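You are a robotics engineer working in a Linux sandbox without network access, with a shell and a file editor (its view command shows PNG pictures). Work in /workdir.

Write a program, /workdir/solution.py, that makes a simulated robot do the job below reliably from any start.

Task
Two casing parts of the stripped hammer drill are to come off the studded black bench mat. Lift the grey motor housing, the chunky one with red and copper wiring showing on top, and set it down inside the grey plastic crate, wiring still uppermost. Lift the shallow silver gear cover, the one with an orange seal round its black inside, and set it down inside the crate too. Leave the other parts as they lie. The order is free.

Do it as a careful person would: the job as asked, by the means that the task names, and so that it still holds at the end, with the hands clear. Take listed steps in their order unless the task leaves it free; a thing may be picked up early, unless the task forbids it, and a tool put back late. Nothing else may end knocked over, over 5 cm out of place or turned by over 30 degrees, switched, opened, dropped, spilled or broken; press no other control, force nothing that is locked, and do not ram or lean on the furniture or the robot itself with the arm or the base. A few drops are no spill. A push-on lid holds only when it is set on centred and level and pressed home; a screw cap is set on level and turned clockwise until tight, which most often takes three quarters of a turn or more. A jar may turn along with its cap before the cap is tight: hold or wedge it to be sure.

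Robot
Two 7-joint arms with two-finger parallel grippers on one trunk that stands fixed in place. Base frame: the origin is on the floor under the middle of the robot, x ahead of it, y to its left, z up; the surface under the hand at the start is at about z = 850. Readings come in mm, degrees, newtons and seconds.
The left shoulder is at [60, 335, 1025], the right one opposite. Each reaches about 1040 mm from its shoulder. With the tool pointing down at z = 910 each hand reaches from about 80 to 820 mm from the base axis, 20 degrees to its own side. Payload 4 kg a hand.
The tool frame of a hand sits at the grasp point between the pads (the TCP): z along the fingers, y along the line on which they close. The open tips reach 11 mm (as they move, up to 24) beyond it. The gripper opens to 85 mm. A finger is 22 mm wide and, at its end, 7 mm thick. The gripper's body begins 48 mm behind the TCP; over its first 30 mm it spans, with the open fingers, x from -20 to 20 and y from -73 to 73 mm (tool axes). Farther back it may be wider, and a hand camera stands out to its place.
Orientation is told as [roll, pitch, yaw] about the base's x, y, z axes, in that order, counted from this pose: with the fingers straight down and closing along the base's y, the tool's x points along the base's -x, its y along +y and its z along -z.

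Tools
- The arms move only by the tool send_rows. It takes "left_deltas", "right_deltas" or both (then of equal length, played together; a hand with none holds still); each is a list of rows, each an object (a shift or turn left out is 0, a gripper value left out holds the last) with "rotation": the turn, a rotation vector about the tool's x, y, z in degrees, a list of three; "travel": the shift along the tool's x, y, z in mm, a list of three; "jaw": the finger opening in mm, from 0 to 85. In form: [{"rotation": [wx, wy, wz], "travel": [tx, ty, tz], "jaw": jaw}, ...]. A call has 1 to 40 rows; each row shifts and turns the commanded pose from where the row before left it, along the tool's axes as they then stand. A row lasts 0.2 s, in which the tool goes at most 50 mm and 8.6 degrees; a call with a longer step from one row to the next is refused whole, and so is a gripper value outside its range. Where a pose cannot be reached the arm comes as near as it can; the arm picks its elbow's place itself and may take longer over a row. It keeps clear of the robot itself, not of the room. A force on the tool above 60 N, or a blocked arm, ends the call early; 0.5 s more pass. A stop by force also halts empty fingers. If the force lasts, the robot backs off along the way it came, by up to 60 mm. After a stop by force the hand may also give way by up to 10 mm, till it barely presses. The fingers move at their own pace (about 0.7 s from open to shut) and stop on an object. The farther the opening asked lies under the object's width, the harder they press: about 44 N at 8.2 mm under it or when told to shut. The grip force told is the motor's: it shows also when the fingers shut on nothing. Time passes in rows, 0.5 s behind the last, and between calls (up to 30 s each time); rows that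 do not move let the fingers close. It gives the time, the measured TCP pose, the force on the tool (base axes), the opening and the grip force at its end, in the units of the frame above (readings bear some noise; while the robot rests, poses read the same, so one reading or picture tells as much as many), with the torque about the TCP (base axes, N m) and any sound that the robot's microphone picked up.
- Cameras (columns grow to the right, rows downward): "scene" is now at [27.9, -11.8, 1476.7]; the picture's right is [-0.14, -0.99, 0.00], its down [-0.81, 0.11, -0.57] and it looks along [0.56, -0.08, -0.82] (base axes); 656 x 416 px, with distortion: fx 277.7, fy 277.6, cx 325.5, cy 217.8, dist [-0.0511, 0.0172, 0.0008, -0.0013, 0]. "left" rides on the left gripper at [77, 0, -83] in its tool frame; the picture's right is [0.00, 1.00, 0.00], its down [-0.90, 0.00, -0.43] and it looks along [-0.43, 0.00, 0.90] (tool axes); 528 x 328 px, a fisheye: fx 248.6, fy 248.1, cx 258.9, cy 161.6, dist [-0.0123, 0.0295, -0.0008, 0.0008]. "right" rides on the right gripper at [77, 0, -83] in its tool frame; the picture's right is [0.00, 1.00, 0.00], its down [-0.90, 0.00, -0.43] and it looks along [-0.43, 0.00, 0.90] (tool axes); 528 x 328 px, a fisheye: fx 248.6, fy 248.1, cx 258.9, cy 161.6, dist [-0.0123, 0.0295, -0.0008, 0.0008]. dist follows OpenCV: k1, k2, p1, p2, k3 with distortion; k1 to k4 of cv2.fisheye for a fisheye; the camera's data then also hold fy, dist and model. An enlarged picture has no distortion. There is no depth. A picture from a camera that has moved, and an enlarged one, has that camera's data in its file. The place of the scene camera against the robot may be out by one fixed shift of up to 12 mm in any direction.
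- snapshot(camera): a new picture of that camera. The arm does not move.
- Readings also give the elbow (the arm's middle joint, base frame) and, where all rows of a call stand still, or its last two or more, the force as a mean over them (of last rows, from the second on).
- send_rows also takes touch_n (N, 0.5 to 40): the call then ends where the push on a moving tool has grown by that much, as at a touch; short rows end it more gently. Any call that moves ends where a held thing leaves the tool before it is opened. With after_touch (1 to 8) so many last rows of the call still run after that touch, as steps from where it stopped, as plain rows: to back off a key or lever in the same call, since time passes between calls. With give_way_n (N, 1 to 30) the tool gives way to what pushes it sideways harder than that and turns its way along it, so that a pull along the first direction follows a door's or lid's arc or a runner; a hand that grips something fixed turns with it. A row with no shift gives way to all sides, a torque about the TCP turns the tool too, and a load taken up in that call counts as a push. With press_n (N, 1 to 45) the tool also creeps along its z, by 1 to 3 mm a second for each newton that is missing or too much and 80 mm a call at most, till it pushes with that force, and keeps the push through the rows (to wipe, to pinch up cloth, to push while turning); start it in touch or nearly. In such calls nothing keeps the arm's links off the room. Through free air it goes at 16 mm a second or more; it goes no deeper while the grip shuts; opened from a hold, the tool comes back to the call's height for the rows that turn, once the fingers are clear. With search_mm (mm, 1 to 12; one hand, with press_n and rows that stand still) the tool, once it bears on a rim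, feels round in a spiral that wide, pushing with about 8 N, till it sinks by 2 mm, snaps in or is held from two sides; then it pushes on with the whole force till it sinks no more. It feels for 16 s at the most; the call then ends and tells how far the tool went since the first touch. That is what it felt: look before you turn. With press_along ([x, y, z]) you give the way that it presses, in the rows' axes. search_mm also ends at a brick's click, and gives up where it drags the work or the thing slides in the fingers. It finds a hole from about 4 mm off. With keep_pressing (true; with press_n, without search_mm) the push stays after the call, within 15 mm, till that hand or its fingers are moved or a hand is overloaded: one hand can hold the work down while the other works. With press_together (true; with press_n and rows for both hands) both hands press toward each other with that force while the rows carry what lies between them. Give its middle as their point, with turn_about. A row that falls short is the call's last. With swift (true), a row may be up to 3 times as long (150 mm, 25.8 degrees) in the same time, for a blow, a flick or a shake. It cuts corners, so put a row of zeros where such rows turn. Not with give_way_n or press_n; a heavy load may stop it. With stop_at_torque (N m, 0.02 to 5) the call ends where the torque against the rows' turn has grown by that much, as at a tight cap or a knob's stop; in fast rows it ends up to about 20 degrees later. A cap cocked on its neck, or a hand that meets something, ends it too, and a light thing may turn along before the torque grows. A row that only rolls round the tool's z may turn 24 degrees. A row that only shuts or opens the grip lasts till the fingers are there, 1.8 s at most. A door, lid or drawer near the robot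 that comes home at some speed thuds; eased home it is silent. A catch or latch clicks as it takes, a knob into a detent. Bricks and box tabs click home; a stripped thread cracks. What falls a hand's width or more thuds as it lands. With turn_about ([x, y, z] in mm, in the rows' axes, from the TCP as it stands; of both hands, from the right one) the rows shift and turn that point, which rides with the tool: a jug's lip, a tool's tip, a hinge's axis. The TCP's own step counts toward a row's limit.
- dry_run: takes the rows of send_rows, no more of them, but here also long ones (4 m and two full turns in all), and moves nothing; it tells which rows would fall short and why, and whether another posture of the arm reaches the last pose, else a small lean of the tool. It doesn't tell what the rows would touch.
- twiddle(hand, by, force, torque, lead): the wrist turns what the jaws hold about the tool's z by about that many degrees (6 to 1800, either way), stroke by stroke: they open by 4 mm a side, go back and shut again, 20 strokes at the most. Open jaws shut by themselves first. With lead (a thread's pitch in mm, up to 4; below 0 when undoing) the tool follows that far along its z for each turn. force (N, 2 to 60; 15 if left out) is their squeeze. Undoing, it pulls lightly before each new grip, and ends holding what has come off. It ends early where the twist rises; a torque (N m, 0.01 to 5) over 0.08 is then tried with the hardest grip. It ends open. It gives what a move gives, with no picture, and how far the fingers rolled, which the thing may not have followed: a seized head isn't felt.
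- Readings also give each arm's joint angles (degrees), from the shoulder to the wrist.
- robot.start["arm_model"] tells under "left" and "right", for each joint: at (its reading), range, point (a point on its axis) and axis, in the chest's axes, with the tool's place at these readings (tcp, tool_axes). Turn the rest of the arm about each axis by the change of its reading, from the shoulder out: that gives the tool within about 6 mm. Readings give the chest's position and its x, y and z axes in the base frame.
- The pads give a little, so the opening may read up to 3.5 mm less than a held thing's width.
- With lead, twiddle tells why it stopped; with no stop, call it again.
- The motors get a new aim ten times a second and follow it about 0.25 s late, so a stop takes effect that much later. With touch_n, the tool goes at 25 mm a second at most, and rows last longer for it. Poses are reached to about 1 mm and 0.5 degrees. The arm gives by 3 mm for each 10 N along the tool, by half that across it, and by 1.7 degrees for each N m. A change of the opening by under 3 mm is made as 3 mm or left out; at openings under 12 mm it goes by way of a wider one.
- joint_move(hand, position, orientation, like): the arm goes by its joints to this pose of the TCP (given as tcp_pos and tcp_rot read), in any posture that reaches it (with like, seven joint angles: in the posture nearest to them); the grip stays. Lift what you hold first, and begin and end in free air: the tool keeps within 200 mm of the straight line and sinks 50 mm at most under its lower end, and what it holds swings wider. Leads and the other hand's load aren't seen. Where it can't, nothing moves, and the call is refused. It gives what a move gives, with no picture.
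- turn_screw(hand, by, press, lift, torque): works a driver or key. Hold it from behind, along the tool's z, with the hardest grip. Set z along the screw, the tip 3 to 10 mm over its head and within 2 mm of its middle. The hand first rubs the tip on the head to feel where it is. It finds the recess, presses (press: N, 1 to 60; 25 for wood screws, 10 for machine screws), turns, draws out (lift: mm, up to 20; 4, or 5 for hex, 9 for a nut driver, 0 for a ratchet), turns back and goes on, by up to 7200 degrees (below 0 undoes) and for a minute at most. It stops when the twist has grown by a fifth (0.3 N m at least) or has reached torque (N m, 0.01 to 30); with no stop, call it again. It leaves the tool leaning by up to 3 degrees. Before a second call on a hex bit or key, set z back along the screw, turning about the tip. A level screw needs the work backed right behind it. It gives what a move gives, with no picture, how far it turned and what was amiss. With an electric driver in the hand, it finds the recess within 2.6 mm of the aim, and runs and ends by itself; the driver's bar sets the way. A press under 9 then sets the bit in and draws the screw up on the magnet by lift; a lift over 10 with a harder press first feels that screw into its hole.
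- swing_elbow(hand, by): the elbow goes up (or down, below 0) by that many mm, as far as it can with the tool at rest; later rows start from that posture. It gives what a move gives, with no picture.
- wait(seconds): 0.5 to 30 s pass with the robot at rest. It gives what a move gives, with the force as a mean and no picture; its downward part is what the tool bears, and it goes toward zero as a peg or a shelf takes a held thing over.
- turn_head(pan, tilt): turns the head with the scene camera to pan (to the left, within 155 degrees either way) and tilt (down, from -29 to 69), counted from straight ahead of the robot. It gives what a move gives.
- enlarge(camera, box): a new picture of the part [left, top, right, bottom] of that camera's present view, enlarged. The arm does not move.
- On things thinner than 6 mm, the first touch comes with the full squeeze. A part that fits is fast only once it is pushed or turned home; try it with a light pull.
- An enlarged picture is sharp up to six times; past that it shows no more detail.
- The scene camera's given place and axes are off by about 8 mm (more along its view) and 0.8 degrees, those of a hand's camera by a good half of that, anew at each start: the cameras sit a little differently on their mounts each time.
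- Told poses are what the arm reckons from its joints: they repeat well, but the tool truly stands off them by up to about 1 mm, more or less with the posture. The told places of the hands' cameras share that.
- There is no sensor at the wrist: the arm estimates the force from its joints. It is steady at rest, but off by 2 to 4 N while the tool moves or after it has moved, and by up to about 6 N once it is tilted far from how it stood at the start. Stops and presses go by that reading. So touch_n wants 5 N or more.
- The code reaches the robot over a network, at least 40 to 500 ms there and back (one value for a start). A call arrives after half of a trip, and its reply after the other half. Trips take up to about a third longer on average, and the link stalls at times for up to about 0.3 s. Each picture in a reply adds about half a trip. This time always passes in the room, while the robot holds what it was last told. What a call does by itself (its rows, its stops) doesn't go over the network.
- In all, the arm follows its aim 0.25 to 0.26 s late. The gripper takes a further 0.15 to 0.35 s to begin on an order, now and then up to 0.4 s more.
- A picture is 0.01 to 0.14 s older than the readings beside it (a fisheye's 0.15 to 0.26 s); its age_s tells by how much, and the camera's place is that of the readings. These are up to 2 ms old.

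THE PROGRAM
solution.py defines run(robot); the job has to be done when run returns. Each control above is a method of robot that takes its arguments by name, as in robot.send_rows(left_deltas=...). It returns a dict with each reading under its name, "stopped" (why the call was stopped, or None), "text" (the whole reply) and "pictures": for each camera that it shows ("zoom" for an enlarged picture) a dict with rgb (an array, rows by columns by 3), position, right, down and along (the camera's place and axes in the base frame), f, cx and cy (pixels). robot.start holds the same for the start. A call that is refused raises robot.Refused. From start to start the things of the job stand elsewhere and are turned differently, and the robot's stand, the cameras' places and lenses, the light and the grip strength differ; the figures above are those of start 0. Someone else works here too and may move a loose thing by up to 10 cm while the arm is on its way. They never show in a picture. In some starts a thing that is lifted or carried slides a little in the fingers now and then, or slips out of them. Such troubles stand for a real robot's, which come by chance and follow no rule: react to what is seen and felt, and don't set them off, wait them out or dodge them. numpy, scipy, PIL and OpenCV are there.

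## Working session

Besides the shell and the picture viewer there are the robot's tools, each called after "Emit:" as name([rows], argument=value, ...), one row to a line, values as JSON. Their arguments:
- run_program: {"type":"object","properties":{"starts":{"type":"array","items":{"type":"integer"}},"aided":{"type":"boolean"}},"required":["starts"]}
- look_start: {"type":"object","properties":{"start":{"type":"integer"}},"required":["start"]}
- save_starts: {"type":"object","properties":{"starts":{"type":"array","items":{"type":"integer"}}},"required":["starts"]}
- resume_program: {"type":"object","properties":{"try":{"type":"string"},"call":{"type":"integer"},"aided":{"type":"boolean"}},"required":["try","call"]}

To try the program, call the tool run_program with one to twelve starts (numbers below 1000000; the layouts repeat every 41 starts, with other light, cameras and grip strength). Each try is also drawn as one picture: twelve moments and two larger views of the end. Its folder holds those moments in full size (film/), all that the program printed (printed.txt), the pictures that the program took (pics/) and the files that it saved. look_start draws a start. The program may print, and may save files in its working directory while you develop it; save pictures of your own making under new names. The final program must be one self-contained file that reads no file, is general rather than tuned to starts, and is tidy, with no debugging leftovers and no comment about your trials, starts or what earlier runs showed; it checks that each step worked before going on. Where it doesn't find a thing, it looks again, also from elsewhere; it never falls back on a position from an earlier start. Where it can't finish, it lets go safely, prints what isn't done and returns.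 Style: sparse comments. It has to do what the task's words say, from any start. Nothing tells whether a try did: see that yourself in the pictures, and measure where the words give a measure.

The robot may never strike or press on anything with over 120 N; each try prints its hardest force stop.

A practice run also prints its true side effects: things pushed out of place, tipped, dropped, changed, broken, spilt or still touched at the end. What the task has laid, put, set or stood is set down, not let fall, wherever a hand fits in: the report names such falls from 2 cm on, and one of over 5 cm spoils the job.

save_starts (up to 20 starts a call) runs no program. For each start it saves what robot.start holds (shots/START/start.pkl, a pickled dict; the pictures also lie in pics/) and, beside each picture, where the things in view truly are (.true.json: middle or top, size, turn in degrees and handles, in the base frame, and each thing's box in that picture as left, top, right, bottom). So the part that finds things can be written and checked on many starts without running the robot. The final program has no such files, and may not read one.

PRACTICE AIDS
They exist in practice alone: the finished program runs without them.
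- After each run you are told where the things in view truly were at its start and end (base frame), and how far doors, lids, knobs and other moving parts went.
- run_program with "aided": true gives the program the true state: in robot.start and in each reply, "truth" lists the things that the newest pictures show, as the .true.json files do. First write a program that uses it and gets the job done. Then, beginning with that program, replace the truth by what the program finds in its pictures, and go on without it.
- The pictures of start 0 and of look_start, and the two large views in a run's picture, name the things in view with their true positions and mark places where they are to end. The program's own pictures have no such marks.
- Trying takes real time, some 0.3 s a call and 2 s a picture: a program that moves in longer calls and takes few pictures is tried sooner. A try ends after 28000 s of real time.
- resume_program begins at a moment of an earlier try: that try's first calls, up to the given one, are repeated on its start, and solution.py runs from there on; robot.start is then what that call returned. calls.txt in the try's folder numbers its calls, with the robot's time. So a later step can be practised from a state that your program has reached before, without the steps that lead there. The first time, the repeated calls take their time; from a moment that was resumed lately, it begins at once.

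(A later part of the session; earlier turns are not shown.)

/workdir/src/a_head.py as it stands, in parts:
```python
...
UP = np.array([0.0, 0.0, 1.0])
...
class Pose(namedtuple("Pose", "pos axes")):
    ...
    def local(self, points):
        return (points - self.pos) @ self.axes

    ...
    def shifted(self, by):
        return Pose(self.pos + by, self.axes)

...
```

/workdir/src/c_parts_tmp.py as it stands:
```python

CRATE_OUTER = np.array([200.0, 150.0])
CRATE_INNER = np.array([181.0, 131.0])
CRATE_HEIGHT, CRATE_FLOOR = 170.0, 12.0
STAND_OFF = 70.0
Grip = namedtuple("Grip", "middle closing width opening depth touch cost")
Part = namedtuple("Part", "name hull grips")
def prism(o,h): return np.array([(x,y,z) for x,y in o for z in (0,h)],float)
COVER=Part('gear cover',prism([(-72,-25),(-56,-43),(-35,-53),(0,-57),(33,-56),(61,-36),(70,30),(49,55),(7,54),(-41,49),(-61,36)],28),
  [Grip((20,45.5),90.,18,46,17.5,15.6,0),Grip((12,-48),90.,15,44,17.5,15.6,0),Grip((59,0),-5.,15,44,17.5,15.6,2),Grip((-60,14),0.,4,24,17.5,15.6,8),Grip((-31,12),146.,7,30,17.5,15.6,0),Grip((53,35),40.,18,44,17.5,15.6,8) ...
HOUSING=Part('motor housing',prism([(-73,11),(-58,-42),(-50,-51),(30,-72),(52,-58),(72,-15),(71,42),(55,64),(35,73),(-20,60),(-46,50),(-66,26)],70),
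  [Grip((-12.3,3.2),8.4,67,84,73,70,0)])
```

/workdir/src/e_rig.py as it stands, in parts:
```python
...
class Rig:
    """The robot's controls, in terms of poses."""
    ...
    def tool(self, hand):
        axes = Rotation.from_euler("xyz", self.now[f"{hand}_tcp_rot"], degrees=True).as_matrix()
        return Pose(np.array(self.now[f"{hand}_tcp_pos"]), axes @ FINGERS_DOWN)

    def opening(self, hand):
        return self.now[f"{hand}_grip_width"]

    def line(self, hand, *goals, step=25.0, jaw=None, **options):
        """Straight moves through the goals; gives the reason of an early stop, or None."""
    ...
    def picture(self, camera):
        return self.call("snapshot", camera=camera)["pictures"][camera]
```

```bash
cd /workdir; cat src/d_plan.py src/e_rig.py src/f_aided.py src/f_dbg.py src/f_exp.py
```

```text
# ---------------------------------------------------------------- planning

COMPASS = rot_z(np.arange(0.0, 360, 15))[..., 0]
Pick = namedtuple("Pick", "arm grip tool swivel tilt score")


def wall_distance(crate, points):
    local = crate.local(points)
    inside = (CRATE_INNER - abs(local[..., :2])).min(-1)
    outside = np.linalg.norm(np.maximum(abs(local[..., :2]) - CRATE_OUTER, 0), axis=-1)
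    return np.hypot(np.maximum(np.maximum(inside, outside), 0),
                    np.maximum(local[..., 2] - CRATE_HEIGHT, 0))


def hand_clearance(tool, opening, crate):
    spheres = hand_spheres(opening)
    return (wall_distance(crate, tool.carry(spheres[:, :3])) - spheres[:, 3]).min(-1)


def extent(part, pose):
    """How far the part's outline reaches in each compass direction."""
    return (pose.carry(part.hull) @ COMPASS.T).max(-2)


def gaps(first, second):
    """Gaps between two sets of convex outlines, given by their extents."""
    facing = np.roll(second, len(COMPASS) // 2, -1)
    widest = np.full((len(first), len(second)), -np.inf)
    for k in range(len(COMPASS)):
        widest = np.maximum(widest, -first[:, None, k] - facing[None, :, k])
    return widest


def grip_pose(grip, side, tilt):
    """Tool pose in the part's frame, with the fingers' lowest corners just short of the grip's middle."""
    azimuth = grip.closing + 90.0 * side
    axes = leaning(azimuth, tilt)
    corner = np.array([*grip.middle, grip.depth]) - 3 * rot_z(azimuth)[:, 0]
    return Pose(corner - axes @ [-11, 0, tip_reach(grip.width)], axes)


def backed_off(tool, distance):
    return tool.shifted(-distance * tool.axes[..., 2])


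def plan_picks(arm, part, pose, crate):
    """Ways in which this arm can take the part."""
    picks = []
    for grip in part.grips:
        for side in (1, -1):
            for tilt in np.arange(10.0, 56, 3):
                tool = pose.then(grip_pose(grip, side, tilt))
                run = [tool, backed_off(tool, STAND_OFF), tool.shifted(30 * UP)]
                if min(arm.spare_reach(t) for t in run) < 5:
                    continue
                swivel, margin = arm.best_posture(run, crate)
                margin = min(margin, *(hand_clearance(t, grip.opening, crate) for t in run))
                if margin > 8:
                    score = min(margin, 30) - 0.8 * max(tilt - 22, 0) - 0.1 * abs(swivel) - grip.cost
                    picks.append(Pick(arm, grip, tool, swivel, tilt, score))
    return picks


def over_crate(part, tool, in_hand, crate):
    """The tool raised until the part that it holds clears the crate's rim."""
    lowest = tool.then(in_hand).carry(part.hull)[..., 2].min(-1)
    return tool.shifted((crate.pos[2] + CRATE_HEIGHT + 40 - lowest)[..., None] * UP)


Spots = namedtuple("Spots", "tool swivel margin extent")


def plan_spots(arm, part, in_hand, opening, crate):
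    """Workable ways to set the held part on the crate's floor, with their margins."""
    x, y, yaw = (a.ravel() for a in np.meshgrid(np.arange(-120.0, 121, 10), np.arange(-70.0, 71, 10),
                                                np.arange(0.0, 360, 10)))
    local = Pose(np.stack([x, y, np.full_like(x, CRATE_FLOOR)], -1), rot_z(yaw))
    margin = (CRATE_INNER - abs(local.carry(part.hull)[..., :2]).max(-2)).min(-1)
    rest = crate.then(local)
    tool = rest.then(in_hand.inverse())
    askew = abs(wrap(bearing(tool.axes[..., 2]) - bearing(tool.pos - arm.shoulder)))
    keep = (margin > 4) & (askew < 120) & (arm.spare_reach(tool) > 3)
    rest, tool, margin = rest.pick(keep), tool.pick(keep), margin[keep]
    margin = np.minimum(margin, hand_clearance(tool, opening, crate))
    keep = margin > 4
    rest, tool, margin = rest.pick(keep), tool.pick(keep), margin[keep]
    swivel, ease = arm.best_posture([tool, over_crate(part, tool, in_hand, crate)], crate)
    margin = np.minimum(margin, ease)
    keep = np.argsort(-margin)[:(margin > 4).sum()]
    return Spots(tool.pick(keep), swivel[keep], margin[keep], extent(part, rest.pick(keep)))


def choose_spot(spots, others):
    """Index and margin of the spot that leaves most room beside one of the other spots."""
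    if not len(spots.margin):
        raise Trouble("no room to set it down in the crate")
    total = spots.margin
    if others is not None and len(others.margin):
        some = slice(None, None, len(others.margin) // 1000 + 1)
        room = np.minimum(gaps(spots.extent, others.extent[some]), others.margin[some])
        total = np.minimum(total, room.max(1))
    best = np.argmax(total + 0.1 * np.minimum(spots.margin, 40) - 0.05 * abs(spots.swivel))
    return best, total[best]


def choose_pick(arms, part, pose, crate, others):
    """The pick that is easiest both to make and to set down, with its spots in the crate."""
    best = None
    picks = [pick for arm in arms for pick in plan_picks(arm, part, pose, crate)]
    for pick in sorted(picks, key=lambda p: -p.score):
        if best is not None and pick.score + 25 <= best[0]:
            break
        spots = plan_spots(pick.arm, part, pick.tool.inverse().then(pose), pick.grip.opening, crate)
        margin = choose_spot(spots, others)[1] if len(spots.margin) else 0
        if margin > 4 and (best is None or pick.score + min(margin, 25) > best[0]):
            best = pick.score + min(margin, 25), pick, spots
    if best is None:
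        raise Trouble("no grip is within reach")
    return best[1:]


def plan_route(arm, joints, goal, swivel, crate, opening, load):
    """Joint postures that lead to the goal past bench and crate; load is points held in the tool."""
    start = arm.forward(joints)[2]
    last = arm.inverse(goal, swivel)
    ends = [t.pos - arm.shoulder for t in (start, goal)]
    turn = [bearing(e) for e in ends]
    radius = [np.hypot(*e[:2]) for e in ends]
    askew = [wrap(bearing(t.axes[:, 0] + t.axes[:, 2]) - a) for t, a in zip((start, goal), turn)]
    tilt = [180 - t.tilt for t in (start, goal)]
    lowest = min(start.pos[2], goal.pos[2])
    best = None
    for legs, rise in ((1, 0), (2, 0), (3, 0), (2, 70), (4, 0), (3, 90), (4, 160)):
        stops = [joints]
        for t in np.arange(1, legs) / legs:
            a, r, s, k, z = (v[0] + t * (v[1] - v[0])
                             for v in (turn, radius, askew, tilt, (ends[0][2], ends[1][2])))
            tool = Pose(arm.shoulder + rot_z(a) @ [r, 0, z + rise], leaning(a + s, k))
            stops.append(arm.inverse(within_reach(arm, tool), t * swivel))
        stops.append(last)
        path = np.concatenate([np.linspace(a, b, 12) for a, b in zip(stops, stops[1:])])
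        tools = arm.forward(path)[2]
        room = tools.pos[:, 2] - min(lowest - 40, MAT_Z + 140)
        if crate is not None:
            room = np.minimum(room, hand_clearance(tools, opening, crate))
        if load is not None:
            room = np.minimum(room, wall_distance(crate, tools.carry(load)).min(-1))
            room = np.minimum(room, 50 - 4 * abs(180 - tools.tilt - np.linspace(*tilt, len(path))))
        if best is None or room.min() > best[0]:
            best = room.min(), stops[1:]
        if best[0] > min(20, room[0] - 4, room[-1] - 4):
            break
    if best[0] < 3:
        raise Trouble("no clear way for the arm")
    return best[1]


def within_reach(arm, tool, spare=12):
    """The tool pose, drawn toward the shoulder as far as the arm's length demands."""
    inward = unit((arm.shoulder - tool.pos + arm.hand * tool.axes[:, 2]) * [1, 1, 0])
    for _ in range(100):
        if arm.spare_reach(tool) >= spare:
            break
        tool = tool.shifted(3 * inward)
    return tool


# ---------------------------------------------------------------- moving

class Rig:
    """The robot's controls, in terms of poses."""

    def __init__(self, robot):
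        self.robot = robot
        self.now = dict(robot.start)
        self.arms = {hand: Arm(robot.start, hand) for hand in OUTWARD}

    def call(self, control, **arguments):
        try:
            reply = getattr(self.robot, control)(**arguments)
        except self.robot.Refused as why:
            raise Trouble(f"{control} was refused: {why}") from None
        self.now.update(reply)
        DEBUG(self, control, arguments, reply)
        return reply

    def tool(self, hand):
        axes = Rotation.from_euler("xyz", self.now[f"{hand}_tcp_rot"], degrees=True).as_matrix()
        return Pose(np.array(self.now[f"{hand}_tcp_pos"]), axes @ FINGERS_DOWN)

    def opening(self, hand):
        return self.now[f"{hand}_grip_width"]

    def line(self, hand, *goals, step=25.0, jaw=None, **options):
        """Straight moves through the goals; gives the reason of an early stop, or None."""
        rows, at = [], self.tool(hand)
        for goal in goals:
            shift = goal.pos - at.pos
            turn = Rotation.from_matrix(at.axes.T @ goal.axes).as_rotvec(degrees=True)
            count = int(max(np.linalg.norm(shift) / step, np.linalg.norm(turn) / 5)) + 1
            for i in range(count):
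                axes = at.axes @ rot_vec(turn * i / count)
                rows.append({"travel": (shift @ axes / count).tolist(), "rotation": (turn / count).tolist()})
            at = goal
        if jaw is not None:
            rows[0]["jaw"] = float(jaw)
        for i in range(0, len(rows), 40):
            stopped = self.call("send_rows", **{f"{hand}_deltas": rows[i:i + 40]}, **options)["stopped"]
            if stopped:
                return stopped
        return None

    def jaws(self, hand, opening):
        self.call("send_rows", **{f"{hand}_deltas": [{"jaw": float(opening)}]})

    def swing(self, hand, tool, joints):
        angles = Rotation.from_matrix(tool.axes @ FINGERS_DOWN).as_euler("xyz", degrees=True)
        stopped = self.call("joint_move", hand=hand, position=tool.pos.tolist(),
                            orientation=angles.tolist(), like=joints.tolist())["stopped"]
        if stopped:
            raise Trouble(stopped)

    def travel(self, hand, goal, swivel, crate, load=None):
        arm = self.arms[hand]
        joints = np.array(self.now[f"{hand}_joint angles"])
        for stop in plan_route(arm, joints, goal, swivel, crate, self.opening(hand), load):
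            self.swing(hand, arm.forward(stop)[2], stop)

    def side_pose(self, hand):
        azimuth = 62.0 * OUTWARD[hand]
        pos = self.arms[hand].shoulder + rot_z(azimuth) @ [480, 0, 190]
        return Pose(pos, leaning(azimuth, 15.0))

    def picture(self, camera):
        return self.call("snapshot", camera=camera)["pictures"][camera]

import pickle
LOG=[];TRUTH={};PICS=[]
def DEBUG(rig,control,a,r):
    for t in r.get('truth') or []: TRUTH[t['name']]=t
    h=a.get('hand') or ('left' if 'left_deltas' in a else 'right' if 'right_deltas' in a else None)
    n=rig.now
    if h: print(n['time_s'],control,h,n[h+'_tcp_pos'],n[h+'_tcp_rot'],'F',n[h+'_force'],n[h+'_moment'],'w',n[h+'_grip_width'],n[h+'_grip_force'],'q',np.round(n[h+'_joint angles']).astype(int).tolist(),r['stopped'] or '',[l for l in r['text'].split('\n') if 'sound' in l or 'heard' in l] or '')
    for c,p in (r.get('pictures') or {}).items():
        PICS.append((c,a.get('camera'),p,{k:v for k,v in n.items() if k not in('pictures','truth','text','arm_model')},{k:TRUTH.get(k) for k in('motor housing','gear cover','finished-work crate')}))
        print(n['time_s'],control,c,[(t['name'][:5],t['centre'],t['yaw'],t['tilt']) for t in r.get('truth') or [] if t['name'] in('motor housing','gear cover','finished-work crate')])
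def truth(n):
    t=TRUTH[n];return Pose(np.array([*t['centre'][:2],t['foot_top_z'][0]]),rot_z(t['yaw']))
def project(c,P):
    d=P-c['position'];x,y,z=d@c['right'],d@c['down'],d@c['along']
    if c.get('model')=='fisheye':
        r=np.hypot(x,y);g=np.arctan2(r,z)/r;return np.array([x*g*c['f']+c['cx'],y*g*c['f']+c['cy']])
    return np.array([x/z*c['f']+c['cx'],y/z*c['f']+c['cy']])
def zoom(rig,cam,c,P,mm):
    u,v=project(c,P);h=mm*c['f']/np.linalg.norm(P-c['position']);H,W=c['rgb'].shape[:2]
    rig.call('enlarge',camera=cam,box=[int(max(u-h,0)),int(max(v-h,0)),int(min(u+h,W)),int(min(v+h,H))])
def run(robot):
    try: run2(robot)
    finally: pickle.dump(PICS,open('pics.pkl','wb'))
def run2(robot):
    rig=Rig(robot)
    for t in robot.start['truth']: TRUTH[t['name']]=t
    for h in OUTWARD:
        t=rig.tool(h);rig.line(h,t.shifted(max(1170-t.pos[2],1)*UP),step=45)
        g=rig.side_pose(h);rig.swing(h,g,rig.arms[h].inverse(g))
    rig.call('turn_head',pan=-8,tilt=52)
    sc=rig.picture('scene')
    for part in (COVER,HOUSING): zoom(rig,'scene',sc,truth(part.name).pos+30*UP,130)
    other=choose_pick(rig.arms.values(),HOUSING,truth(HOUSING.name),truth('finished-work crate'),None)[1]
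    for part,h in ((COVER,'right'),(HOUSING,'left')):
        crate=truth('finished-work crate');arm=choose_pick(rig.arms.values(),part,truth(part.name),crate,other)[0].arm;h=arm.name
        for attempt in range(3):
            pk=choose_pick([arm],part,truth(part.name),crate,other)[0];print('pick',pk.grip,pk.tilt,pk.swivel,pk.score)
            g=pk.grip
            view=within_reach(arm,backed_off(pk.tool,STAND_OFF).shifted(50*UP))
            rig.travel(h,view,pk.swivel,crate)
            c=rig.picture(h)
            p0=truth(part.name)
            pk=choose_pick([arm],part,p0,crate,other)[0];g=pk.grip
            rig.travel(h,backed_off(pk.tool,STAND_OFF),pk.swivel,crate)
            c=rig.picture(h);zoom(rig,h,c,p0.pos+50*UP,110)
            rig.line(h,backed_off(pk.tool,18),jaw=g.opening)
            c=rig.picture(h)
            p1=truth(part.name)
            if np.linalg.norm(p1.pos-p0.pos)>3:
                print('MOVED');rig.line(h,view);continue
            st=rig.line(h,backed_off(pk.tool,-14),step=2,touch_n=6)
            t=rig.tool(h);corner=t.pos+t.axes@[-11,0,tip_reach(g.opening)];print('corner',p1.local(corner))
            tool=pk.tool.shifted(UP*np.clip(corner[2]-p1.pos[2]-g.touch,-2,2))
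            rig.line(h,tool)
            rig.jaws(h,0)
            rig.picture(h)
            in_hand=rig.tool(h).inverse().then(truth(part.name))
            up=within_reach(arm,over_crate(part,tool,in_hand,crate))
            st=rig.line(h,tool.shifted(30*UP),step=8)
            rig.picture(h)
            st=st or rig.line(h,up)
            rig.picture(h)
            if st or rig.opening(h)<g.width-6:
                print('LOST');rig.line(h,up,jaw=85);rig.picture(h);rig.picture('scene');continue
            spots=plan_spots(arm,part,in_hand,g.opening,crate)
            i,m=choose_spot(spots,other);print('spot',m,spots.margin[i],spots.swivel[i],len(spots.margin))
            down=spots.tool.pick(i);above=over_crate(part,down,in_hand,crate)
            try: rig.travel(h,above,spots.swivel[i],crate,in_hand.carry(part.hull))
            except Trouble as e:
                print('LOST',e);rig.jaws(h,85);rig.picture(h);rig.picture('scene');continue
            rig.picture(h);rig.picture('scene')
            st=rig.line(h,down.shifted(15*UP))
            rig.picture(h)
            st=rig.line(h,down.shifted(-10*UP),step=2,touch_n=6)
            rig.picture(h)
            rig.jaws(h,g.opening)
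            rig.line(h,rig.tool(h).shifted(30*UP),above)
            rig.picture(h)
            other=Spots(None,None,np.array([99.]),extent(part,truth(part.name))[None])
            break
        rig.travel(h,rig.side_pose(h),0.,crate)
        rig.picture('scene')
import pickle
LOG=[];TRUTH={};PICS=[]
def DEBUG(rig,control,a,r):
    for t in r.get('truth') or []: TRUTH[t['name']]=t
    h=a.get('hand') or ('left' if 'left_deltas' in a else 'right' if 'right_deltas' in a else None)
    n=rig.now
    if h: print(n['time_s'],control,h,n[h+'_tcp_pos'],n[h+'_tcp_rot'],'F',n[h+'_force'],n[h+'_moment'],'w',n[h+'_grip_width'],n[h+'_grip_force'],'q',np.round(n[h+'_joint angles']).astype(int).tolist(),r['stopped'] or '',[l for l in r['text'].split('\n') if 'sound' in l or 'heard' in l] or '')
    for c,p in (r.get('pictures') or {}).items():
        PICS.append((c,a.get('camera'),p,{k:v for k,v in n.items() if k not in('pictures','truth','text','arm_model')},{k:TRUTH.get(k) for k in('motor housing','gear cover','finished-work crate')}))
        print(n['time_s'],control,c,[(t['name'][:5],t['centre'],t['yaw'],t['tilt']) for t in r.get('truth') or [] if t['name'] in('motor housing','gear cover','finished-work crate')])
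def truth(n):
    t=TRUTH[n];return Pose(np.array([*t['centre'][:2],t['foot_top_z'][0]]),rot_z(t['yaw']))
def project(c,P):
    d=P-c['position'];x,y,z=d@c['right'],d@c['down'],d@c['along']
    if c.get('model')=='fisheye':
        r=np.hypot(x,y);g=np.arctan2(r,z)/r;return np.array([x*g*c['f']+c['cx'],y*g*c['f']+c['cy']])
    return np.array([x/z*c['f']+c['cx'],y/z*c['f']+c['cy']])
def zoom(rig,cam,c,P,mm):
    u,v=project(c,P);h=mm*c['f']/np.linalg.norm(P-c['position']);H,W=c['rgb'].shape[:2]
    rig.call('enlarge',camera=cam,box=[int(max(u-h,0)),int(max(v-h,0)),int(min(u+h,W)),int(min(v+h,H))])
def run(robot):
    try: run2(robot)
    finally: pickle.dump(PICS,open('pics.pkl','wb'))
def tq(arm,q,F):
    e,w,t=arm.forward(q);u=unit(e-arm.shoulder);f=unit(w-e)
    m=9.81*(2.091*u+.94*f+.316*t.axes[:,2])+F*(t.pos-arm.shoulder)/1000
    return round(float(m@rot_z(q[0]*arm.signs[0])[:,0]),1)
def run2(robot):
    rig=Rig(robot)
    for t in robot.start['truth']: TRUTH[t['name']]=t
    h='left';arm=rig.arms[h];p=truth('motor housing');g=HOUSING.grips[0]
    Q=lambda: np.array(rig.now[h+'_joint angles'])
    tool=p.then(grip_pose(g,1,50.));tool=tool.shifted(3*unit(tool.axes[:,2]*[1,1,0]))
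    v=backed_off(tool,70).shifted(60*UP)
    rig.swing(h,v,arm.inverse(v,-60.));rig.picture(h)
    v=backed_off(tool,70);rig.swing(h,v,arm.inverse(v,-60.));c=rig.picture(h);zoom(rig,h,c,p.pos+50*UP,110)
    rig.line(h,backed_off(tool,6),step=10);rig.line(h,tool,step=2,touch_n=6)
    rig.jaws(h,0);rig.picture(h);print('tq',tq(arm,Q(),10.5))
    rig.line(h,tool.shifted(30*UP),step=8);rig.picture(h)
    rig.line(h,backed_off(tool,60).shifted(120*UP));rig.picture(h);print('tq',tq(arm,Q(),10.5))
    for tilt,sw in ((45.,-60.),(45.,0.)):
        for want in (33,34,35,36):
            for r in np.arange(600,980,2.):
                t=Pose(arm.shoulder+rot_z(-30.)@[r,0,70],leaning(-10.,tilt))
                if tq(arm,arm.inverse(t,sw),10.5)>=want: break
            try: rig.swing(h,t,arm.inverse(t,sw))
            except Trouble as e: print(e)
            st=rig.line(h,t.shifted(20*UP),step=7);print('WANT',want,r,'tq',tq(arm,Q(),10.5),'err',(rig.tool(h).pos-t.pos-20*UP).round(1),st)
            if st: break
        t=Pose(arm.shoulder+rot_z(-30.)@[700,0,70],leaning(-10.,tilt));rig.line(h,t);rig.picture(h)
```

View /workdir/v/hm_h.png

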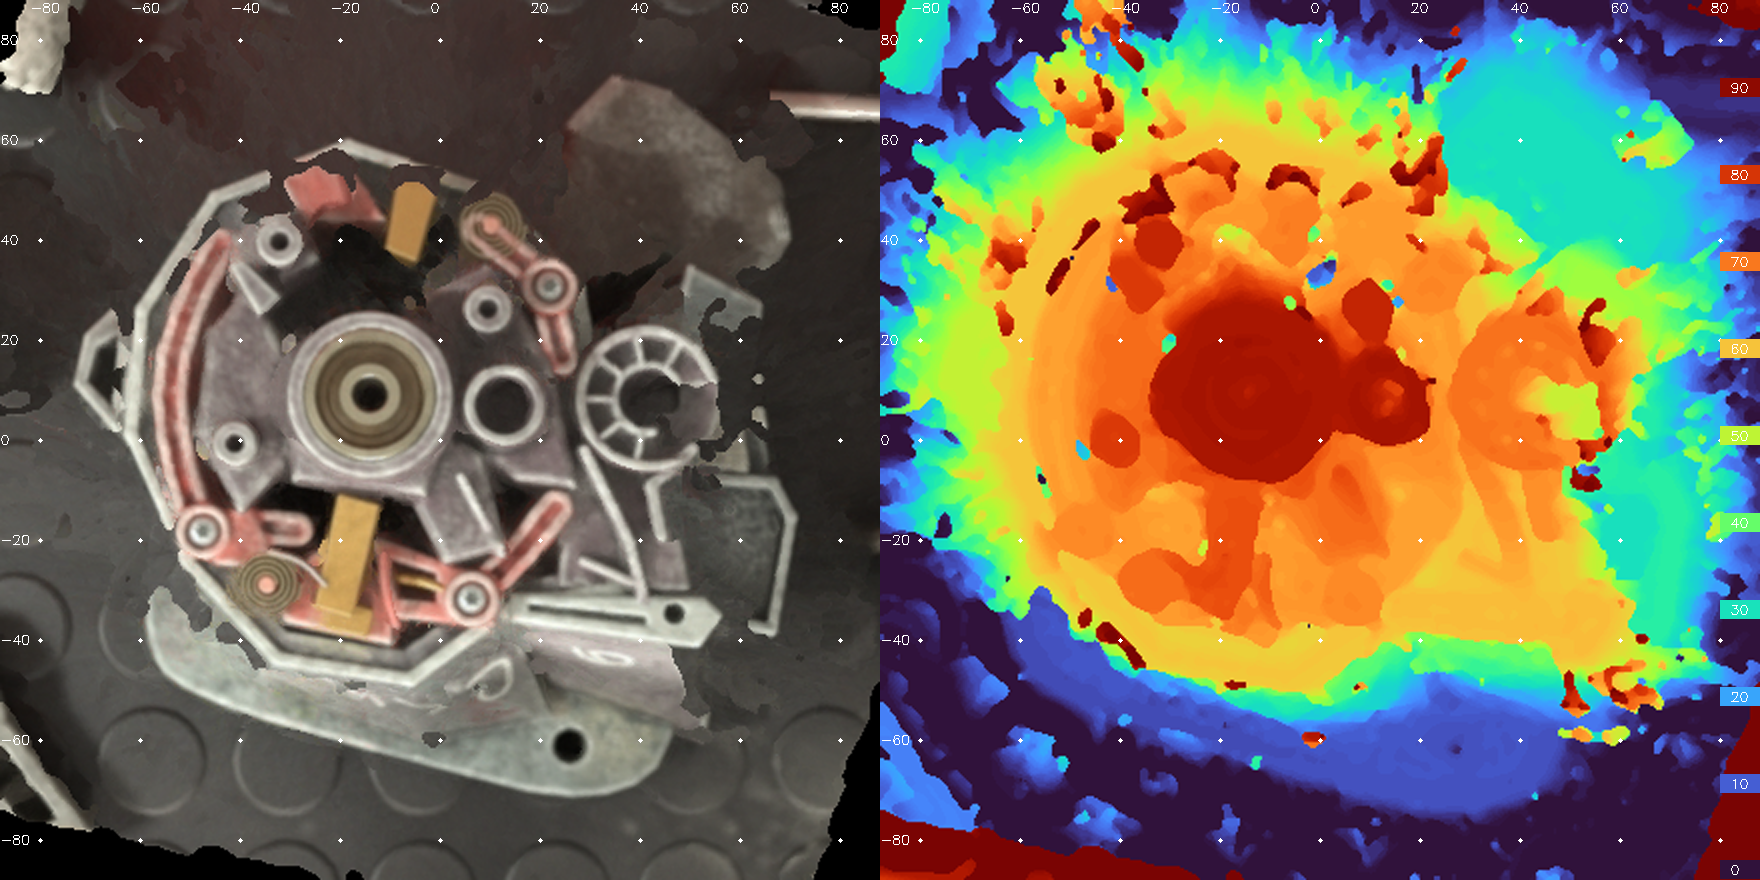

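View /workdir/v/hm_c.png

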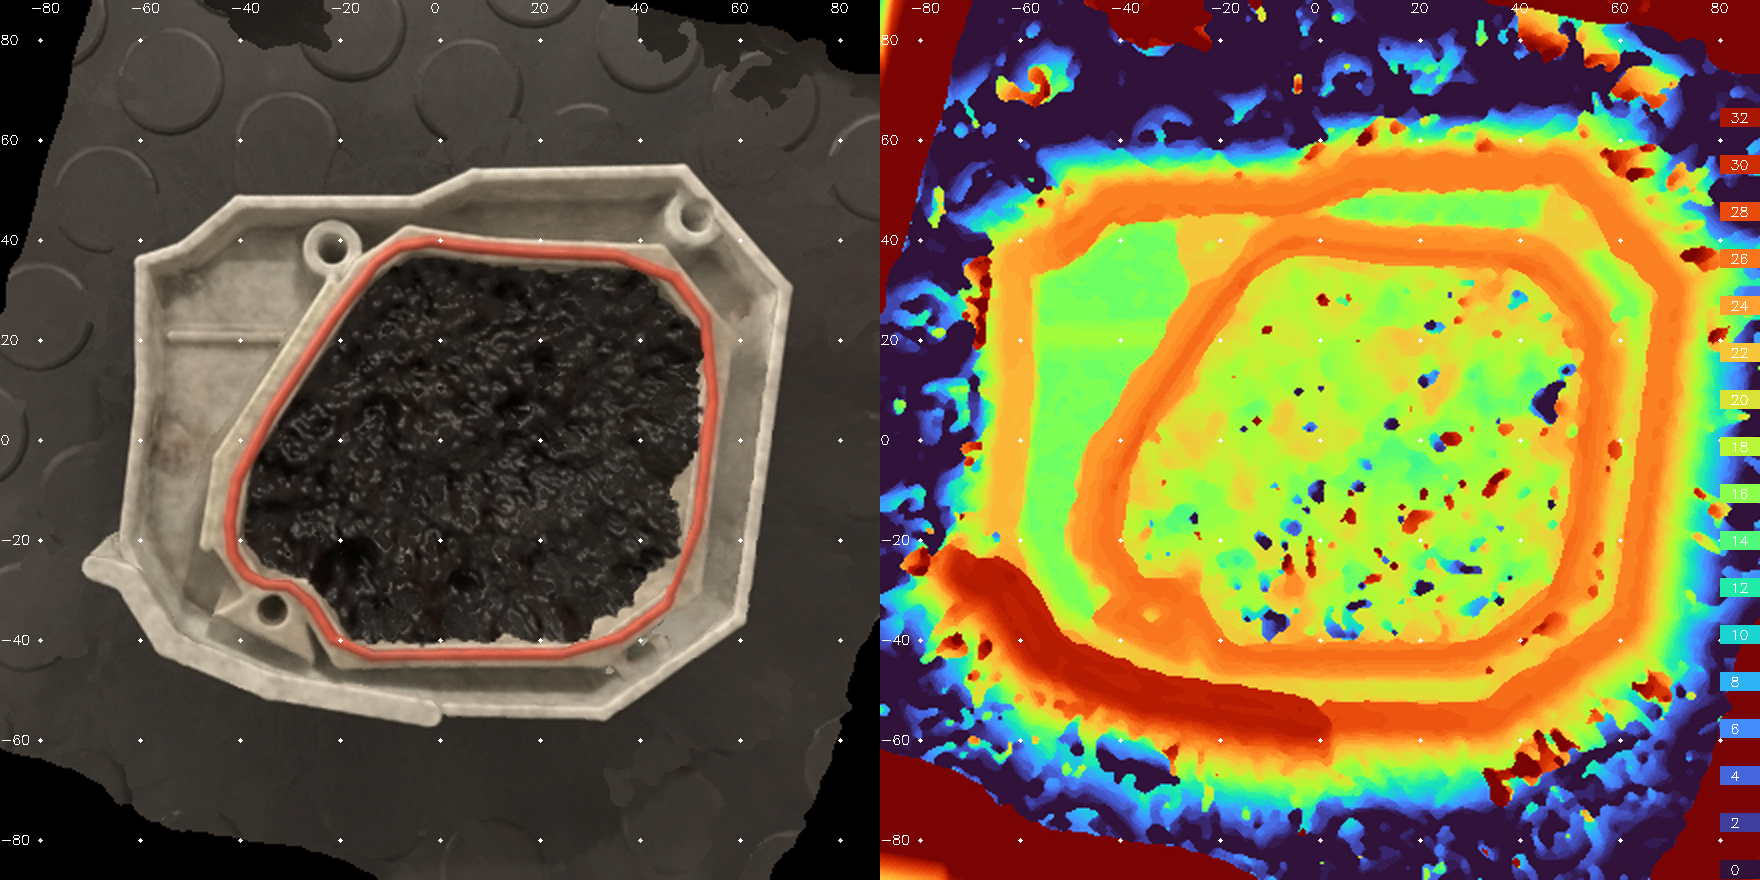

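```bash
cd /workdir; ls runs runs/008_start13 runs/008_start13/pics; cat runs/008_start13/calls.txt; cat runs/008_start13/printed.txt | cut -c1-260; cat lib.py
```

```text
runs:
004_start3
005_start3
006_start3
007_start11
007_start24
008_start13

runs/008_start13:
calls.txt
film
film.png
pics
pics.pkl
printed.txt
solution.py

runs/008_start13/pics:
000_left.json
000_left.png
000_right.json
000_right.png
000_scene.json
000_scene.png
003_left.json
003_left.png
005_left.json
005_left.png
006_zoom.json
006_zoom.png
011_left.json
011_left.png
013_left.json
013_left.png
016_left.json
016_left.png
023_left.json
023_left.png
036_left.json
036_left.png
1 8.3 s joint_move
2 8.5 s snapshot
3 9.9 s joint_move
4 10.1 s snapshot
5 10.4 s enlarge
6 12.7 s send_rows
7 14.0 s send_rows
8 15.8 s send_rows
9 16.0 s snapshot
10 18.4 s send_rows
11 18.6 s snapshot
12 20.6 s send_rows
13 20.7 s snapshot
14 22.7 s joint_move
15 24.0 s send_rows
16 25.1 s joint_move
17 27.5 s send_rows
18 29.9 s send_rows
19 30.1 s snapshot
20 34.5 s joint_move
21 36.5 s send_rows
22 37.6 s joint_move
23 38.9 s send_rows
24 40.0 s joint_move
25 41.3 s send_rows
26 42.5 s joint_move
27 44.5 s send_rows
28 46.5 s send_rows
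29 46.6 s snapshot
8.3 joint_move left [816.3, 140.0, 1047.1] [0.2, 49.8, -171.2] F [-1.2, -3.9, -2.1] [0.46, -0.58, 0.37] w 85.3 0.1 q [54, 54, 72, 70, -52, 38, 2]  
8.3 snapshot left [('motor', [872.0, 136.0, 894.0], -90.0, 0), ('gear ', [921.0, -174.0, 865.0], 86.0, 0), ('finis', [366.0, -290.0, 935.0], 88.0, 0)]
9.9 joint_move left [816.2, 139.6, 986.6] [0.2, 49.8, -171.7] F [-1.1, -3.6, -2.7] [0.54, -0.57, 0.39] w 85.3 0.0 q [54, 58, 69, 76, -60, 31, 8]  
9.9 snapshot left [('motor', [872.0, 136.0, 894.0], -90.0, 0), ('gear ', [921.0, -174.0, 865.0], 86.0, 0), ('finis', [366.0, -290.0, 935.0], 88.0, 0)]
9.9 enlarge zoom [('motor', [872.0, 136.0, 894.0], -90.0, 0), ('gear ', [921.0, -174.0, 865.0], 86.0, 0), ('finis', [366.0, -290.0, 935.0], 88.0, 0)]
12.7 send_rows left [865.2, 147.1, 946.6] [-0.1, 50.2, -171.3] F [-1.3, -4.2, -2.3] [0.4, -0.56, 0.32] w 85.3 0.1 q [47, 65, 67, 67, -61, 31, 5]  
14.0 send_rows left [869.6, 147.9, 942.6] [-0.1, 50.1, -171.8] F [-1.3, -4.4, -2.1] [0.38, -0.53, 0.37] w 85.3 0.0 q [47, 65, 66, 66, -61, 31, 6]  
15.8 send_rows left [869.3, 145.1, 943.3] [0.1, 50.2, -171.7] F [-1.2, -6.5, -0.2] [0.39, -0.52, 0.28] w 67.3 20.6 q [47, 65, 66, 66, -61, 31, 5]  
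15.8 snapshot left [('motor', [872.0, 135.0, 894.0], -90.0, 0), ('gear ', [921.0, -174.0, 865.0], 86.0, 0), ('finis', [366.0, -290.0, 935.0], 88.0, 0)]
tq 32.0
18.4 send_rows left [868.5, 149.1, 972.6] [-0.3, 49.4, -171.9] F [-1.9, -4.0, -11.9] [0.48, -0.29, 0.35] w 67.3 20.8 q [47, 64, 70, 64, -61, 36, 4]  
18.4 snapshot left [('motor', [880.0, 142.0, 922.0], -89.0, 14), ('gear ', [921.0, -174.0, 865.0], 86.0, 0), ('finis', [366.0, -290.0, 935.0], 88.0, 0)]
20.6 send_rows left [823.8, 139.5, 1099.8] [0.3, 50.2, -171.4] F [-0.7, -4.3, -14.8] [0.52, -0.61, 0.41] w 67.3 20.3 q [52, 54, 78, 63, -54, 47, 0]  
20.6 snapshot left [('motor', [834.0, 133.0, 1050.0], -89.0, 13), ('gear ', [921.0, -174.0, 865.0], 86.0, 0), ('finis', [366.0, -290.0, 935.0], 88.0, 0)]
tq 28.6
22.7 joint_move left [768.0, -80.7, 1094.9] [-0.3, 45.2, 169.8] F [-1.5, -3.6, -12.9] [0.6, -0.57, 0.42] w 67.3 20.3 q [58, 56, 71, 46, -49, 56, -5]  
24.0 send_rows left [770.0, -77.3, 1114.8] [0.0, 44.8, 170.0] F [-0.3, -3.6, -13.3] [0.53, -0.45, 0.42] w 67.3 20.5 q [56, 55, 71, 42, -48, 60, -6]  
WANT 33 818.0 tq 32.7 err [ 1.7  1.7 -0.1] None
25.1 joint_move left [780.5, -86.9, 1077.2] [-1.3, 43.9, 169.1] F [-0.5, -5.3, -13.2] [0.66, -0.52, 0.5] w 67.3 20.7 q [55, 58, 67, 41, -46, 58, -8]  
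27.5 send_rows left [780.9, -86.2, 1078.9] [-2.5, 43.0, 168.2] F [-1.3, -3.6, -13.9] [0.53, -0.57, 0.43] w 67.3 20.9 q [54, 58, 66, 38, -44, 60, -9] stopped in row 6 (left hand): the arm was blocked; the commanded pose is now the measured one 
WANT 34 830.0 tq 34.2 err [  2.2  -1.2 -36. ] stopped in row 6 (left hand): the arm was blocked; the commanded pose is now the measured one
29.9 send_rows left [665.1, -21.5, 1100.0] [0.1, 45.5, 170.0] F [-2.0, -3.9, -1.0] [0.45, -0.43, 0.45] w 0.0 17.1 q [76, 40, 71, 79, -41, 41, 4] stopped in row 6 (left hand): the held thing left the tool; the commanded pose is now the measured one 
29.9 snapshot left [('motor', [853.0, -16.0, 907.0], -70.0, 121), ('gear ', [921.0, -174.0, 865.0], 86.0, 0), ('finis', [366.0, -290.0, 935.0], 88.0, 0)]
34.5 joint_move left [748.1, -67.6, 1097.4] [0.2, 45.2, 170.1] F [-0.7, -3.1, -2.4] [0.3, -0.51, 0.26] w 0.0 17.0 q [37, 42, 0, 53, 26, 47, -38]  
36.5 send_rows left [747.5, -66.1, 1111.9] [0.1, 45.0, 170.0] F [-0.2, -3.4, -1.7] [0.18, -0.39, 0.34] w 0.0 17.1 q [37, 41, 0, 50, 26, 49, -37]  
WANT 33 794.0 tq 33.0 err [-0.   0.9 -3. ] None
37.6 joint_move left [761.8, -74.7, 1095.1] [0.1, 45.0, 170.0] F [-1.1, -4.1, -2.3] [0.38, -0.52, 0.41] w 0.0 16.9 q [37, 44, 0, 48, 25, 49, -37]  
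38.9 send_rows left [761.0, -74.9, 1114.7] [0.1, 45.0, 170.0] F [-0.7, -4.5, -1.9] [0.46, -0.5, 0.41] w 0.0 17.2 q [37, 44, -1, 44, 25, 52, -35]  
WANT 34 810.0 tq 34.0 err [-0.4  0.1 -0.2] None
40.0 joint_move left [777.3, -84.1, 1095.6] [0.1, 45.0, 170.0] F [0.5, -3.0, -1.3] [0.36, -0.27, 0.29] w 0.0 17.2 q [36, 48, -1, 41, 24, 52, -35]  
41.3 send_rows left [776.3, -84.2, 1113.8] [0.1, 45.0, 170.0] F [-0.5, -4.0, -2.0] [0.47, -0.44, 0.33] w 0.0 16.6 q [36, 48, -1, 37, 24, 55, -33]  
WANT 35 828.0 tq 35.1 err [-0.7 -0.2 -1.1] None
42.5 joint_move left [790.8, -91.4, 1094.4] [0.1, 45.0, 170.0] F [-1.2, -4.1, -2.2] [0.32, -0.54, 0.41] w 0.0 17.1 q [36, 51, -1, 34, 24, 55, -33]  
44.5 send_rows left [790.9, -92.7, 1116.2] [0.1, 45.0, 170.0] F [-1.3, -5.0, -2.0] [0.52, -0.51, 0.46] w 0.0 17.5 q [36, 52, -2, 28, 23, 60, -31]  
WANT 36 844.0 tq 36.1 err [ 0.1 -0.7  1.3] None
46.5 send_rows left [665.4, -19.9, 1094.7] [0.1, 45.2, 169.9] F [-0.7, -4.2, -2.0] [0.43, -0.44, 0.39] w 0.0 16.9 q [41, 28, 4, 78, 30, 37, -46]  
46.5 snapshot left [('motor', [853.0, -16.0, 907.0], -70.0, 121), ('gear ', [921.0, -174.0, 865.0], 86.0, 0), ('finis', [366.0, -290.0, 935.0], 88.0, 0)]
import numpy as np, cv2, pickle
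from scipy.spatial.transform import Rotation as Rot
R0=np.diag([-1.,1,-1])
def rpy2R(r): return Rot.from_euler('xyz',r,degrees=True).as_matrix()@R0
def R2rpy(R): return Rot.from_matrix(R@R0.T).as_euler('xyz',degrees=True)
def tool(az,tilt,roll):
    # fingers lean outward by tilt toward azimuth az; roll about tool z
    return (Rot.from_euler('z',az,degrees=True)*Rot.from_euler('y',-tilt,degrees=True)).as_matrix()@R0@Rot.from_euler('z',roll,degrees=True).as_matrix()
def rows_to(p0,Ra,p1,Rb,step=45,turn=8,jaw=None):
    rv=Rot.from_matrix(Ra.T@Rb).as_rotvec()
    n=int(max(1,np.ceil(np.linalg.norm(p1-p0)/step),np.ceil(np.degrees(np.linalg.norm(rv))/turn)))
    rows=[];R=Ra.copy()
    for i in range(n):
        r={'travel':(R.T@(p1-p0)/n).tolist(),'rotation':np.degrees(rv/n).tolist()}
        if jaw is not None: r['jaw']=jaw
        rows.append(r);R=R@Rot.from_rotvec(rv/n).as_matrix()
    return rows
class Bot:
    def __init__(s,robot): s.r=robot;s.last=robot.start;s.log=[]
    def pose(s,h): return np.array(s.last[h+'_tcp_pos']),rpy2R(s.last[h+'_tcp_rot'])
    def go(s,h,p,R,jaw=None,step=45,**k):
        rows=rows_to(*s.pose(h),np.array(p,float),R,step=step,jaw=jaw)
        for i in range(0,len(rows),40):
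            s.last=s.r.send_rows(**{h+'_deltas':rows[i:i+40]},**k)
        print('go',h,np.round(p,1),R2rpy(R).round(1),'->',s.last[h+'_tcp_pos'],s.last[h+'_tcp_rot'],s.last['stopped'],s.last[h+'_joint angles'],list(s.last.get('pictures',{})))
        return s.last
    def jm(s,h,p,R,**k):
        s.last=s.r.joint_move(hand=h,position=[float(v) for v in p],orientation=R2rpy(R).tolist(),**k)
        print('jm',h,np.round(p,1),R2rpy(R).round(1),'->',s.last[h+'_tcp_pos'],s.last[h+'_tcp_rot'],s.last['stopped'],s.last[h+'_joint angles'])
        return s.last
def project(c,P):
    P=np.asarray(P,float);d=P-c['position']
    x=d@c['right'];y=d@c['down'];z=d@c['along']
    m=c.get('model');k=c.get('dist')
    if m=='fisheye':
        r=np.hypot(x,y)+1e-9;t=np.arctan2(r,z);t2=t*t
        g=t*(1+t2*(k[0]+t2*(k[1]+t2*(k[2]+t2*k[3]))))/r
        u,v=x*g,y*g
    else:
        u,v=x/z,y/z
        if k is not None:
            r2=u*u+v*v;g=1+r2*(k[0]+r2*(k[1]+r2*k[4]))
            u,v=u*g+2*k[2]*u*v+k[3]*(r2+2*u*u),v*g+k[2]*(r2+2*v*v)+2*k[3]*u*v
    return np.stack([c['f']*u+c['cx'],c.get('fy',c['f'])*v+c['cy']],-1)
CAMP=np.array([77.,0,-83]);CAML=np.array([-0.43,0,0.903]);CAML/=np.linalg.norm(CAML)
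def view_pose(target,dist,az,lean,side=0,roll=180):
    R=Rot.from_euler('z',az,degrees=True).as_matrix()@Rot.from_euler('x',side,degrees=True).as_matrix()@tool(0,lean+(25.4 if roll==180 else -25.4),roll)
    cam=np.array(target)-dist*(R@CAML)
    return cam-R@CAMP,R
def zoom(robot,h,c,P,half):
    u,v=project(c,P)
    return robot.enlarge(camera=h,box=[int(u-half),int(v-half),int(u+half),int(v+half)])
def unit(v): return v/np.linalg.norm(v,axis=-1,keepdims=True)
def rotz(a):
    a=np.radians(a);c,s,o=np.cos(a),np.sin(a),np.zeros_like(a)
    return np.stack([np.stack([c,-s,o],-1),np.stack([s,c,o],-1),np.stack([o,o,o+1],-1)],-2)
def roty(a):
    a=np.radians(a);c,s,o=np.cos(a),np.sin(a),np.zeros_like(a)
    return np.stack([np.stack([c,o,s],-1),np.stack([o,o+1,o],-1),np.stack([-s,o,c],-1)],-2)
class Arm:
    def __init__(s,start,h):
        m=start['arm_model'][h];P=np.array(m['point'])+start['chest position']
        s.S=np.array([P[0,0],P[0,1],P[1,2]])
        s.a=np.linalg.norm(P[3]-P[1]);s.b=np.linalg.norm(P[5]-P[3]);s.c=np.linalg.norm(np.array(m['tcp'])-m['point'][5])
        k=m['axis'][0][2];s.sg=np.array([k,1,-k,1,-k,1,-k]).round()
        s.T0=np.eye(3);s.T0=s.fk(np.array(m['at']))[3].T@np.array(m['tool_axes']).T
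        s.range=np.array(m['range'])
    def fk(s,q):
        q=q*s.sg
        A=rotz(q[...,0])@roty(q[...,1]);B=A@rotz(q[...,2])@roty(q[...,3]);C=B@rotz(q[...,4])@roty(q[...,5])@rotz(q[...,6])
        E=s.S+s.a*A[...,2];W=E+s.b*B[...,2]
        return E,W,W+s.c*C[...,2],C@s.T0
    def ik(s,p,R,sw):
        sw=np.radians(np.asarray(sw,float))[...,None]
        W=p-s.c*R[...,2];d=np.linalg.norm(W-s.S,axis=-1,keepdims=True);u=(W-s.S)/d
        t=(s.a**2-s.b**2+d*d)/(2*d);r=np.sqrt(np.maximum(s.a**2-t*t,1))
        side=unit(np.cross([0,0,1.],u));up=np.cross(u,side)
        e=unit(t*u+r*(np.cos(sw)*up+np.sin(sw)*side));f=unit(W-s.S-s.a*e)
        def ang(v): return np.degrees(np.arctan2(v[...,1],v[...,0])),np.degrees(np.arccos(np.clip(v[...,2],-1,1)))
        q1,q2=ang(e);A=rotz(q1)@roty(q2)
        q3,q4=ang(np.einsum('...ji,...j->...i',A,f));B=A@rotz(q3)@roty(q4)
        C=B.swapaxes(-1,-2)@R@s.T0.T
        q5,q6=ang(C[...,2]);D=(rotz(q5)@roty(q6)).swapaxes(-1,-2)@C
        q7=np.degrees(np.arctan2(D[...,1,0],D[...,0,0]))
        return np.stack([q1,q2,q3,q4,q5,q6,q7],-1)*s.sg,s.a+s.b-d[...,0]
def reach(w): return 11+(np.sqrt(57.15**2-(w/2-4.9)**2)-43.04)*13/14.1
```

```bash
cd /workdir/src; cat > f_exp.py <<'E'
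def run2(robot):
    rig=Rig(robot)
    for t in robot.start['truth']: TRUTH[t['name']]=t
    h='left'
    def look(tag):
        rig.picture(h);t=TRUTH['motor housing'];T=rig.tool(h)
        print('REL',tag,T.local(np.array(t['centre'],float)).round(1),t['tilt'],rig.opening(h))
        return rig.opening(h)>50
    look('start')
    a=rig.tool(h);b=a.shifted(np.array([-150.,0,0]));c=b.shifted(np.array([0,-150.,0]))
    for step in (10,25,25,45,45):
        rig.line(h,b,c,step=step)
        if not look(step): return
        rig.line(h,c.shifted(-50*UP),c,b,a,step=step)
        if not look(step): return
E
cat a_head.py c_parts_tmp.py b_arm.py d_plan.py e_rig.py f_dbg.py f_exp.py > ../solution.py
python3 - <<'E'
import pickle
s=pickle.load(open('/workdir/shots/13/start.pkl','rb'));print(s.keys())
E
```

```text
dict_keys(['stopped', 'text', 'time_s', 'left_tcp_pos', 'left_tcp_rot', 'left_force', 'left_moment', 'left_grip_width', 'left_grip_force', 'left_joint angles', 'left_elbow', 'right_tcp_pos', 'right_tcp_rot', 'right_force', 'right_moment', 'right_grip_width', 'right_grip_force', 'right_joint angles', 'right_elbow', 'chest position', 'chest axes', 'head pan, tilt', 'pictures', 'arm_model'])
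```

Emit:
resume_program(try="008_start13", call=13, aided=true)

```text
start 13: the program ran to its end; ended at 35 s after 5 calls; force stops 0; side effects: motor housing tipped; motor housing was dropped, not set down; picture: runs/009_start13/film.png
truly, at the start (base frame, mm): motor housing middle [872.0, 136.0, 894.0], turned -90.0 degrees; parts crate top [366.0, -290.0, 862.0], turned 88.0 degrees; gear cover middle [921.0, -174.0, 865.0], turned 86.0 degrees; finished-work crate middle [366.0, -290.0, 935.0], turned 88.0 degrees; small digital scale tare button middle [439.0, 585.0, 759.0], slid to -0.0 (shut 0.0, open 2.0); hammer cord middle [630.0, 376.0, 862.0]; hammer gear case middle [670.0, -44.0, 894.0], turned -67.0 degrees; crank gear in the case middle [614.0, 56.0, 917.0], turned to -0.0 degrees (shut 0.0, open 360.0); small digital scale middle [525.0, 640.0, 749.0], turned -90.0 degrees
truly, at the end (base frame, mm): motor housing middle [981.0, 113.0, 902.0], turned -18.0 degrees; parts crate top [366.0, -290.0, 862.0], turned 88.0 degrees; gear cover middle [921.0, -174.0, 865.0], turned 86.0 degrees; finished-work crate middle [366.0, -290.0, 935.0], turned 88.0 degrees; crank gear in the case middle [613.0, 56.0, 917.0], turned to 0.1 degrees (shut 0.0, open 360.0); hammer armature middle [696.0, 109.0, 893.0], turned to 0.7 degrees (shut 0.0, open 360.0); hammer gear case middle [670.0, -44.0, 894.0], turned -67.0 degrees; hammer plug middle [587.0, 215.0, 866.0], turned -60.0 degrees; flange screw middle [792.0, -6.0, 856.0], turned 94.0 degrees; flange screw middle [742.0, -52.0, 856.0], turned 115.0 degrees; long hex bolt middle [768.0, 233.0, 856.0], turned -116.0 degrees; ribbed clamp block middle [809.0, 227.0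, 858.0], turned -90.0 degrees; flange screw middle [817.0, -37.0, 856.0], turned 178.0 degrees; 27 mm case screw middle [752.0, 295.0, 854.0], turned 81.0 degrees; 22 mm case screw middle [769.0, 302.0, 854.0], turned 163.0 degrees; oval bearing flange middle [789.0, 309.0, 856.0], turned -90.0 degrees
truly, parts that move: small digital scale tare button slides from 0 (shut) to 2 (open) mm: -0 at the start, -0 to -0 on the way, -0 at the end; crank gear in the case turns from 0 (shut) to 360 (open) degrees: -0 at the start, -0 to 0.1 on the way, 0.1 at the end; hammer armature turns from 0 (shut) to 360 (open) degrees: -0 at the start, -0 to 0.7 on the way, 0.7 at the end; sander switch slides from 0 (shut) to 7 (open) mm: 0 at the start, 0 to 0 on the way, 0 at the end
20.7 snapshot left [('motor', [834.0, 133.0, 1050.0], -89.0, 12), ('gear ', [921.0, -174.0, 865.0], 86.0, 0), ('finis', [366.0, -290.0, 935.0], 88.0, 0)]
REL start [-33.1   9.6  39.2] 12 67.3
29.0 send_rows left [675.1, -9.3, 1099.1] [0.0, 50.3, -171.5] F [-1.4, -3.7, -12.7] [0.63, -0.45, 0.3] w 67.3 20.7 q [81, 57, 92, 74, -47, 51, -15]  
29.0 snapshot left [('motor', [685.0, -17.0, 1048.0], -89.0, 12), ('gear ', [921.0, -174.0, 865.0], 86.0, 0), ('finis', [366.0, -290.0, 935.0], 88.0, 0)]
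REL 10 [-33.8   9.1  39.3] 12 67.3
34.3 send_rows left [673.1, 88.2, 1101.6] [0.3, 50.8, -171.4] F [-1.6, -3.3, -2.1] [0.42, -0.59, 0.42] w 34.3 2.2 q [81, 49, 90, 88, -48, 40, -1] stopped in row 22 (left hand): the held thing left the tool; the commanded pose is now the measured one 
34.3 snapshot left [('motor', [951.0, 108.0, 900.0], -32.0, 132), ('gear ', [921.0, -174.0, 865.0], 86.0, 0), ('finis', [366.0, -290.0, 935.0], 88.0, 0)]
REL 10 [ 19.3  20.2 342.8] 132 34.3
```

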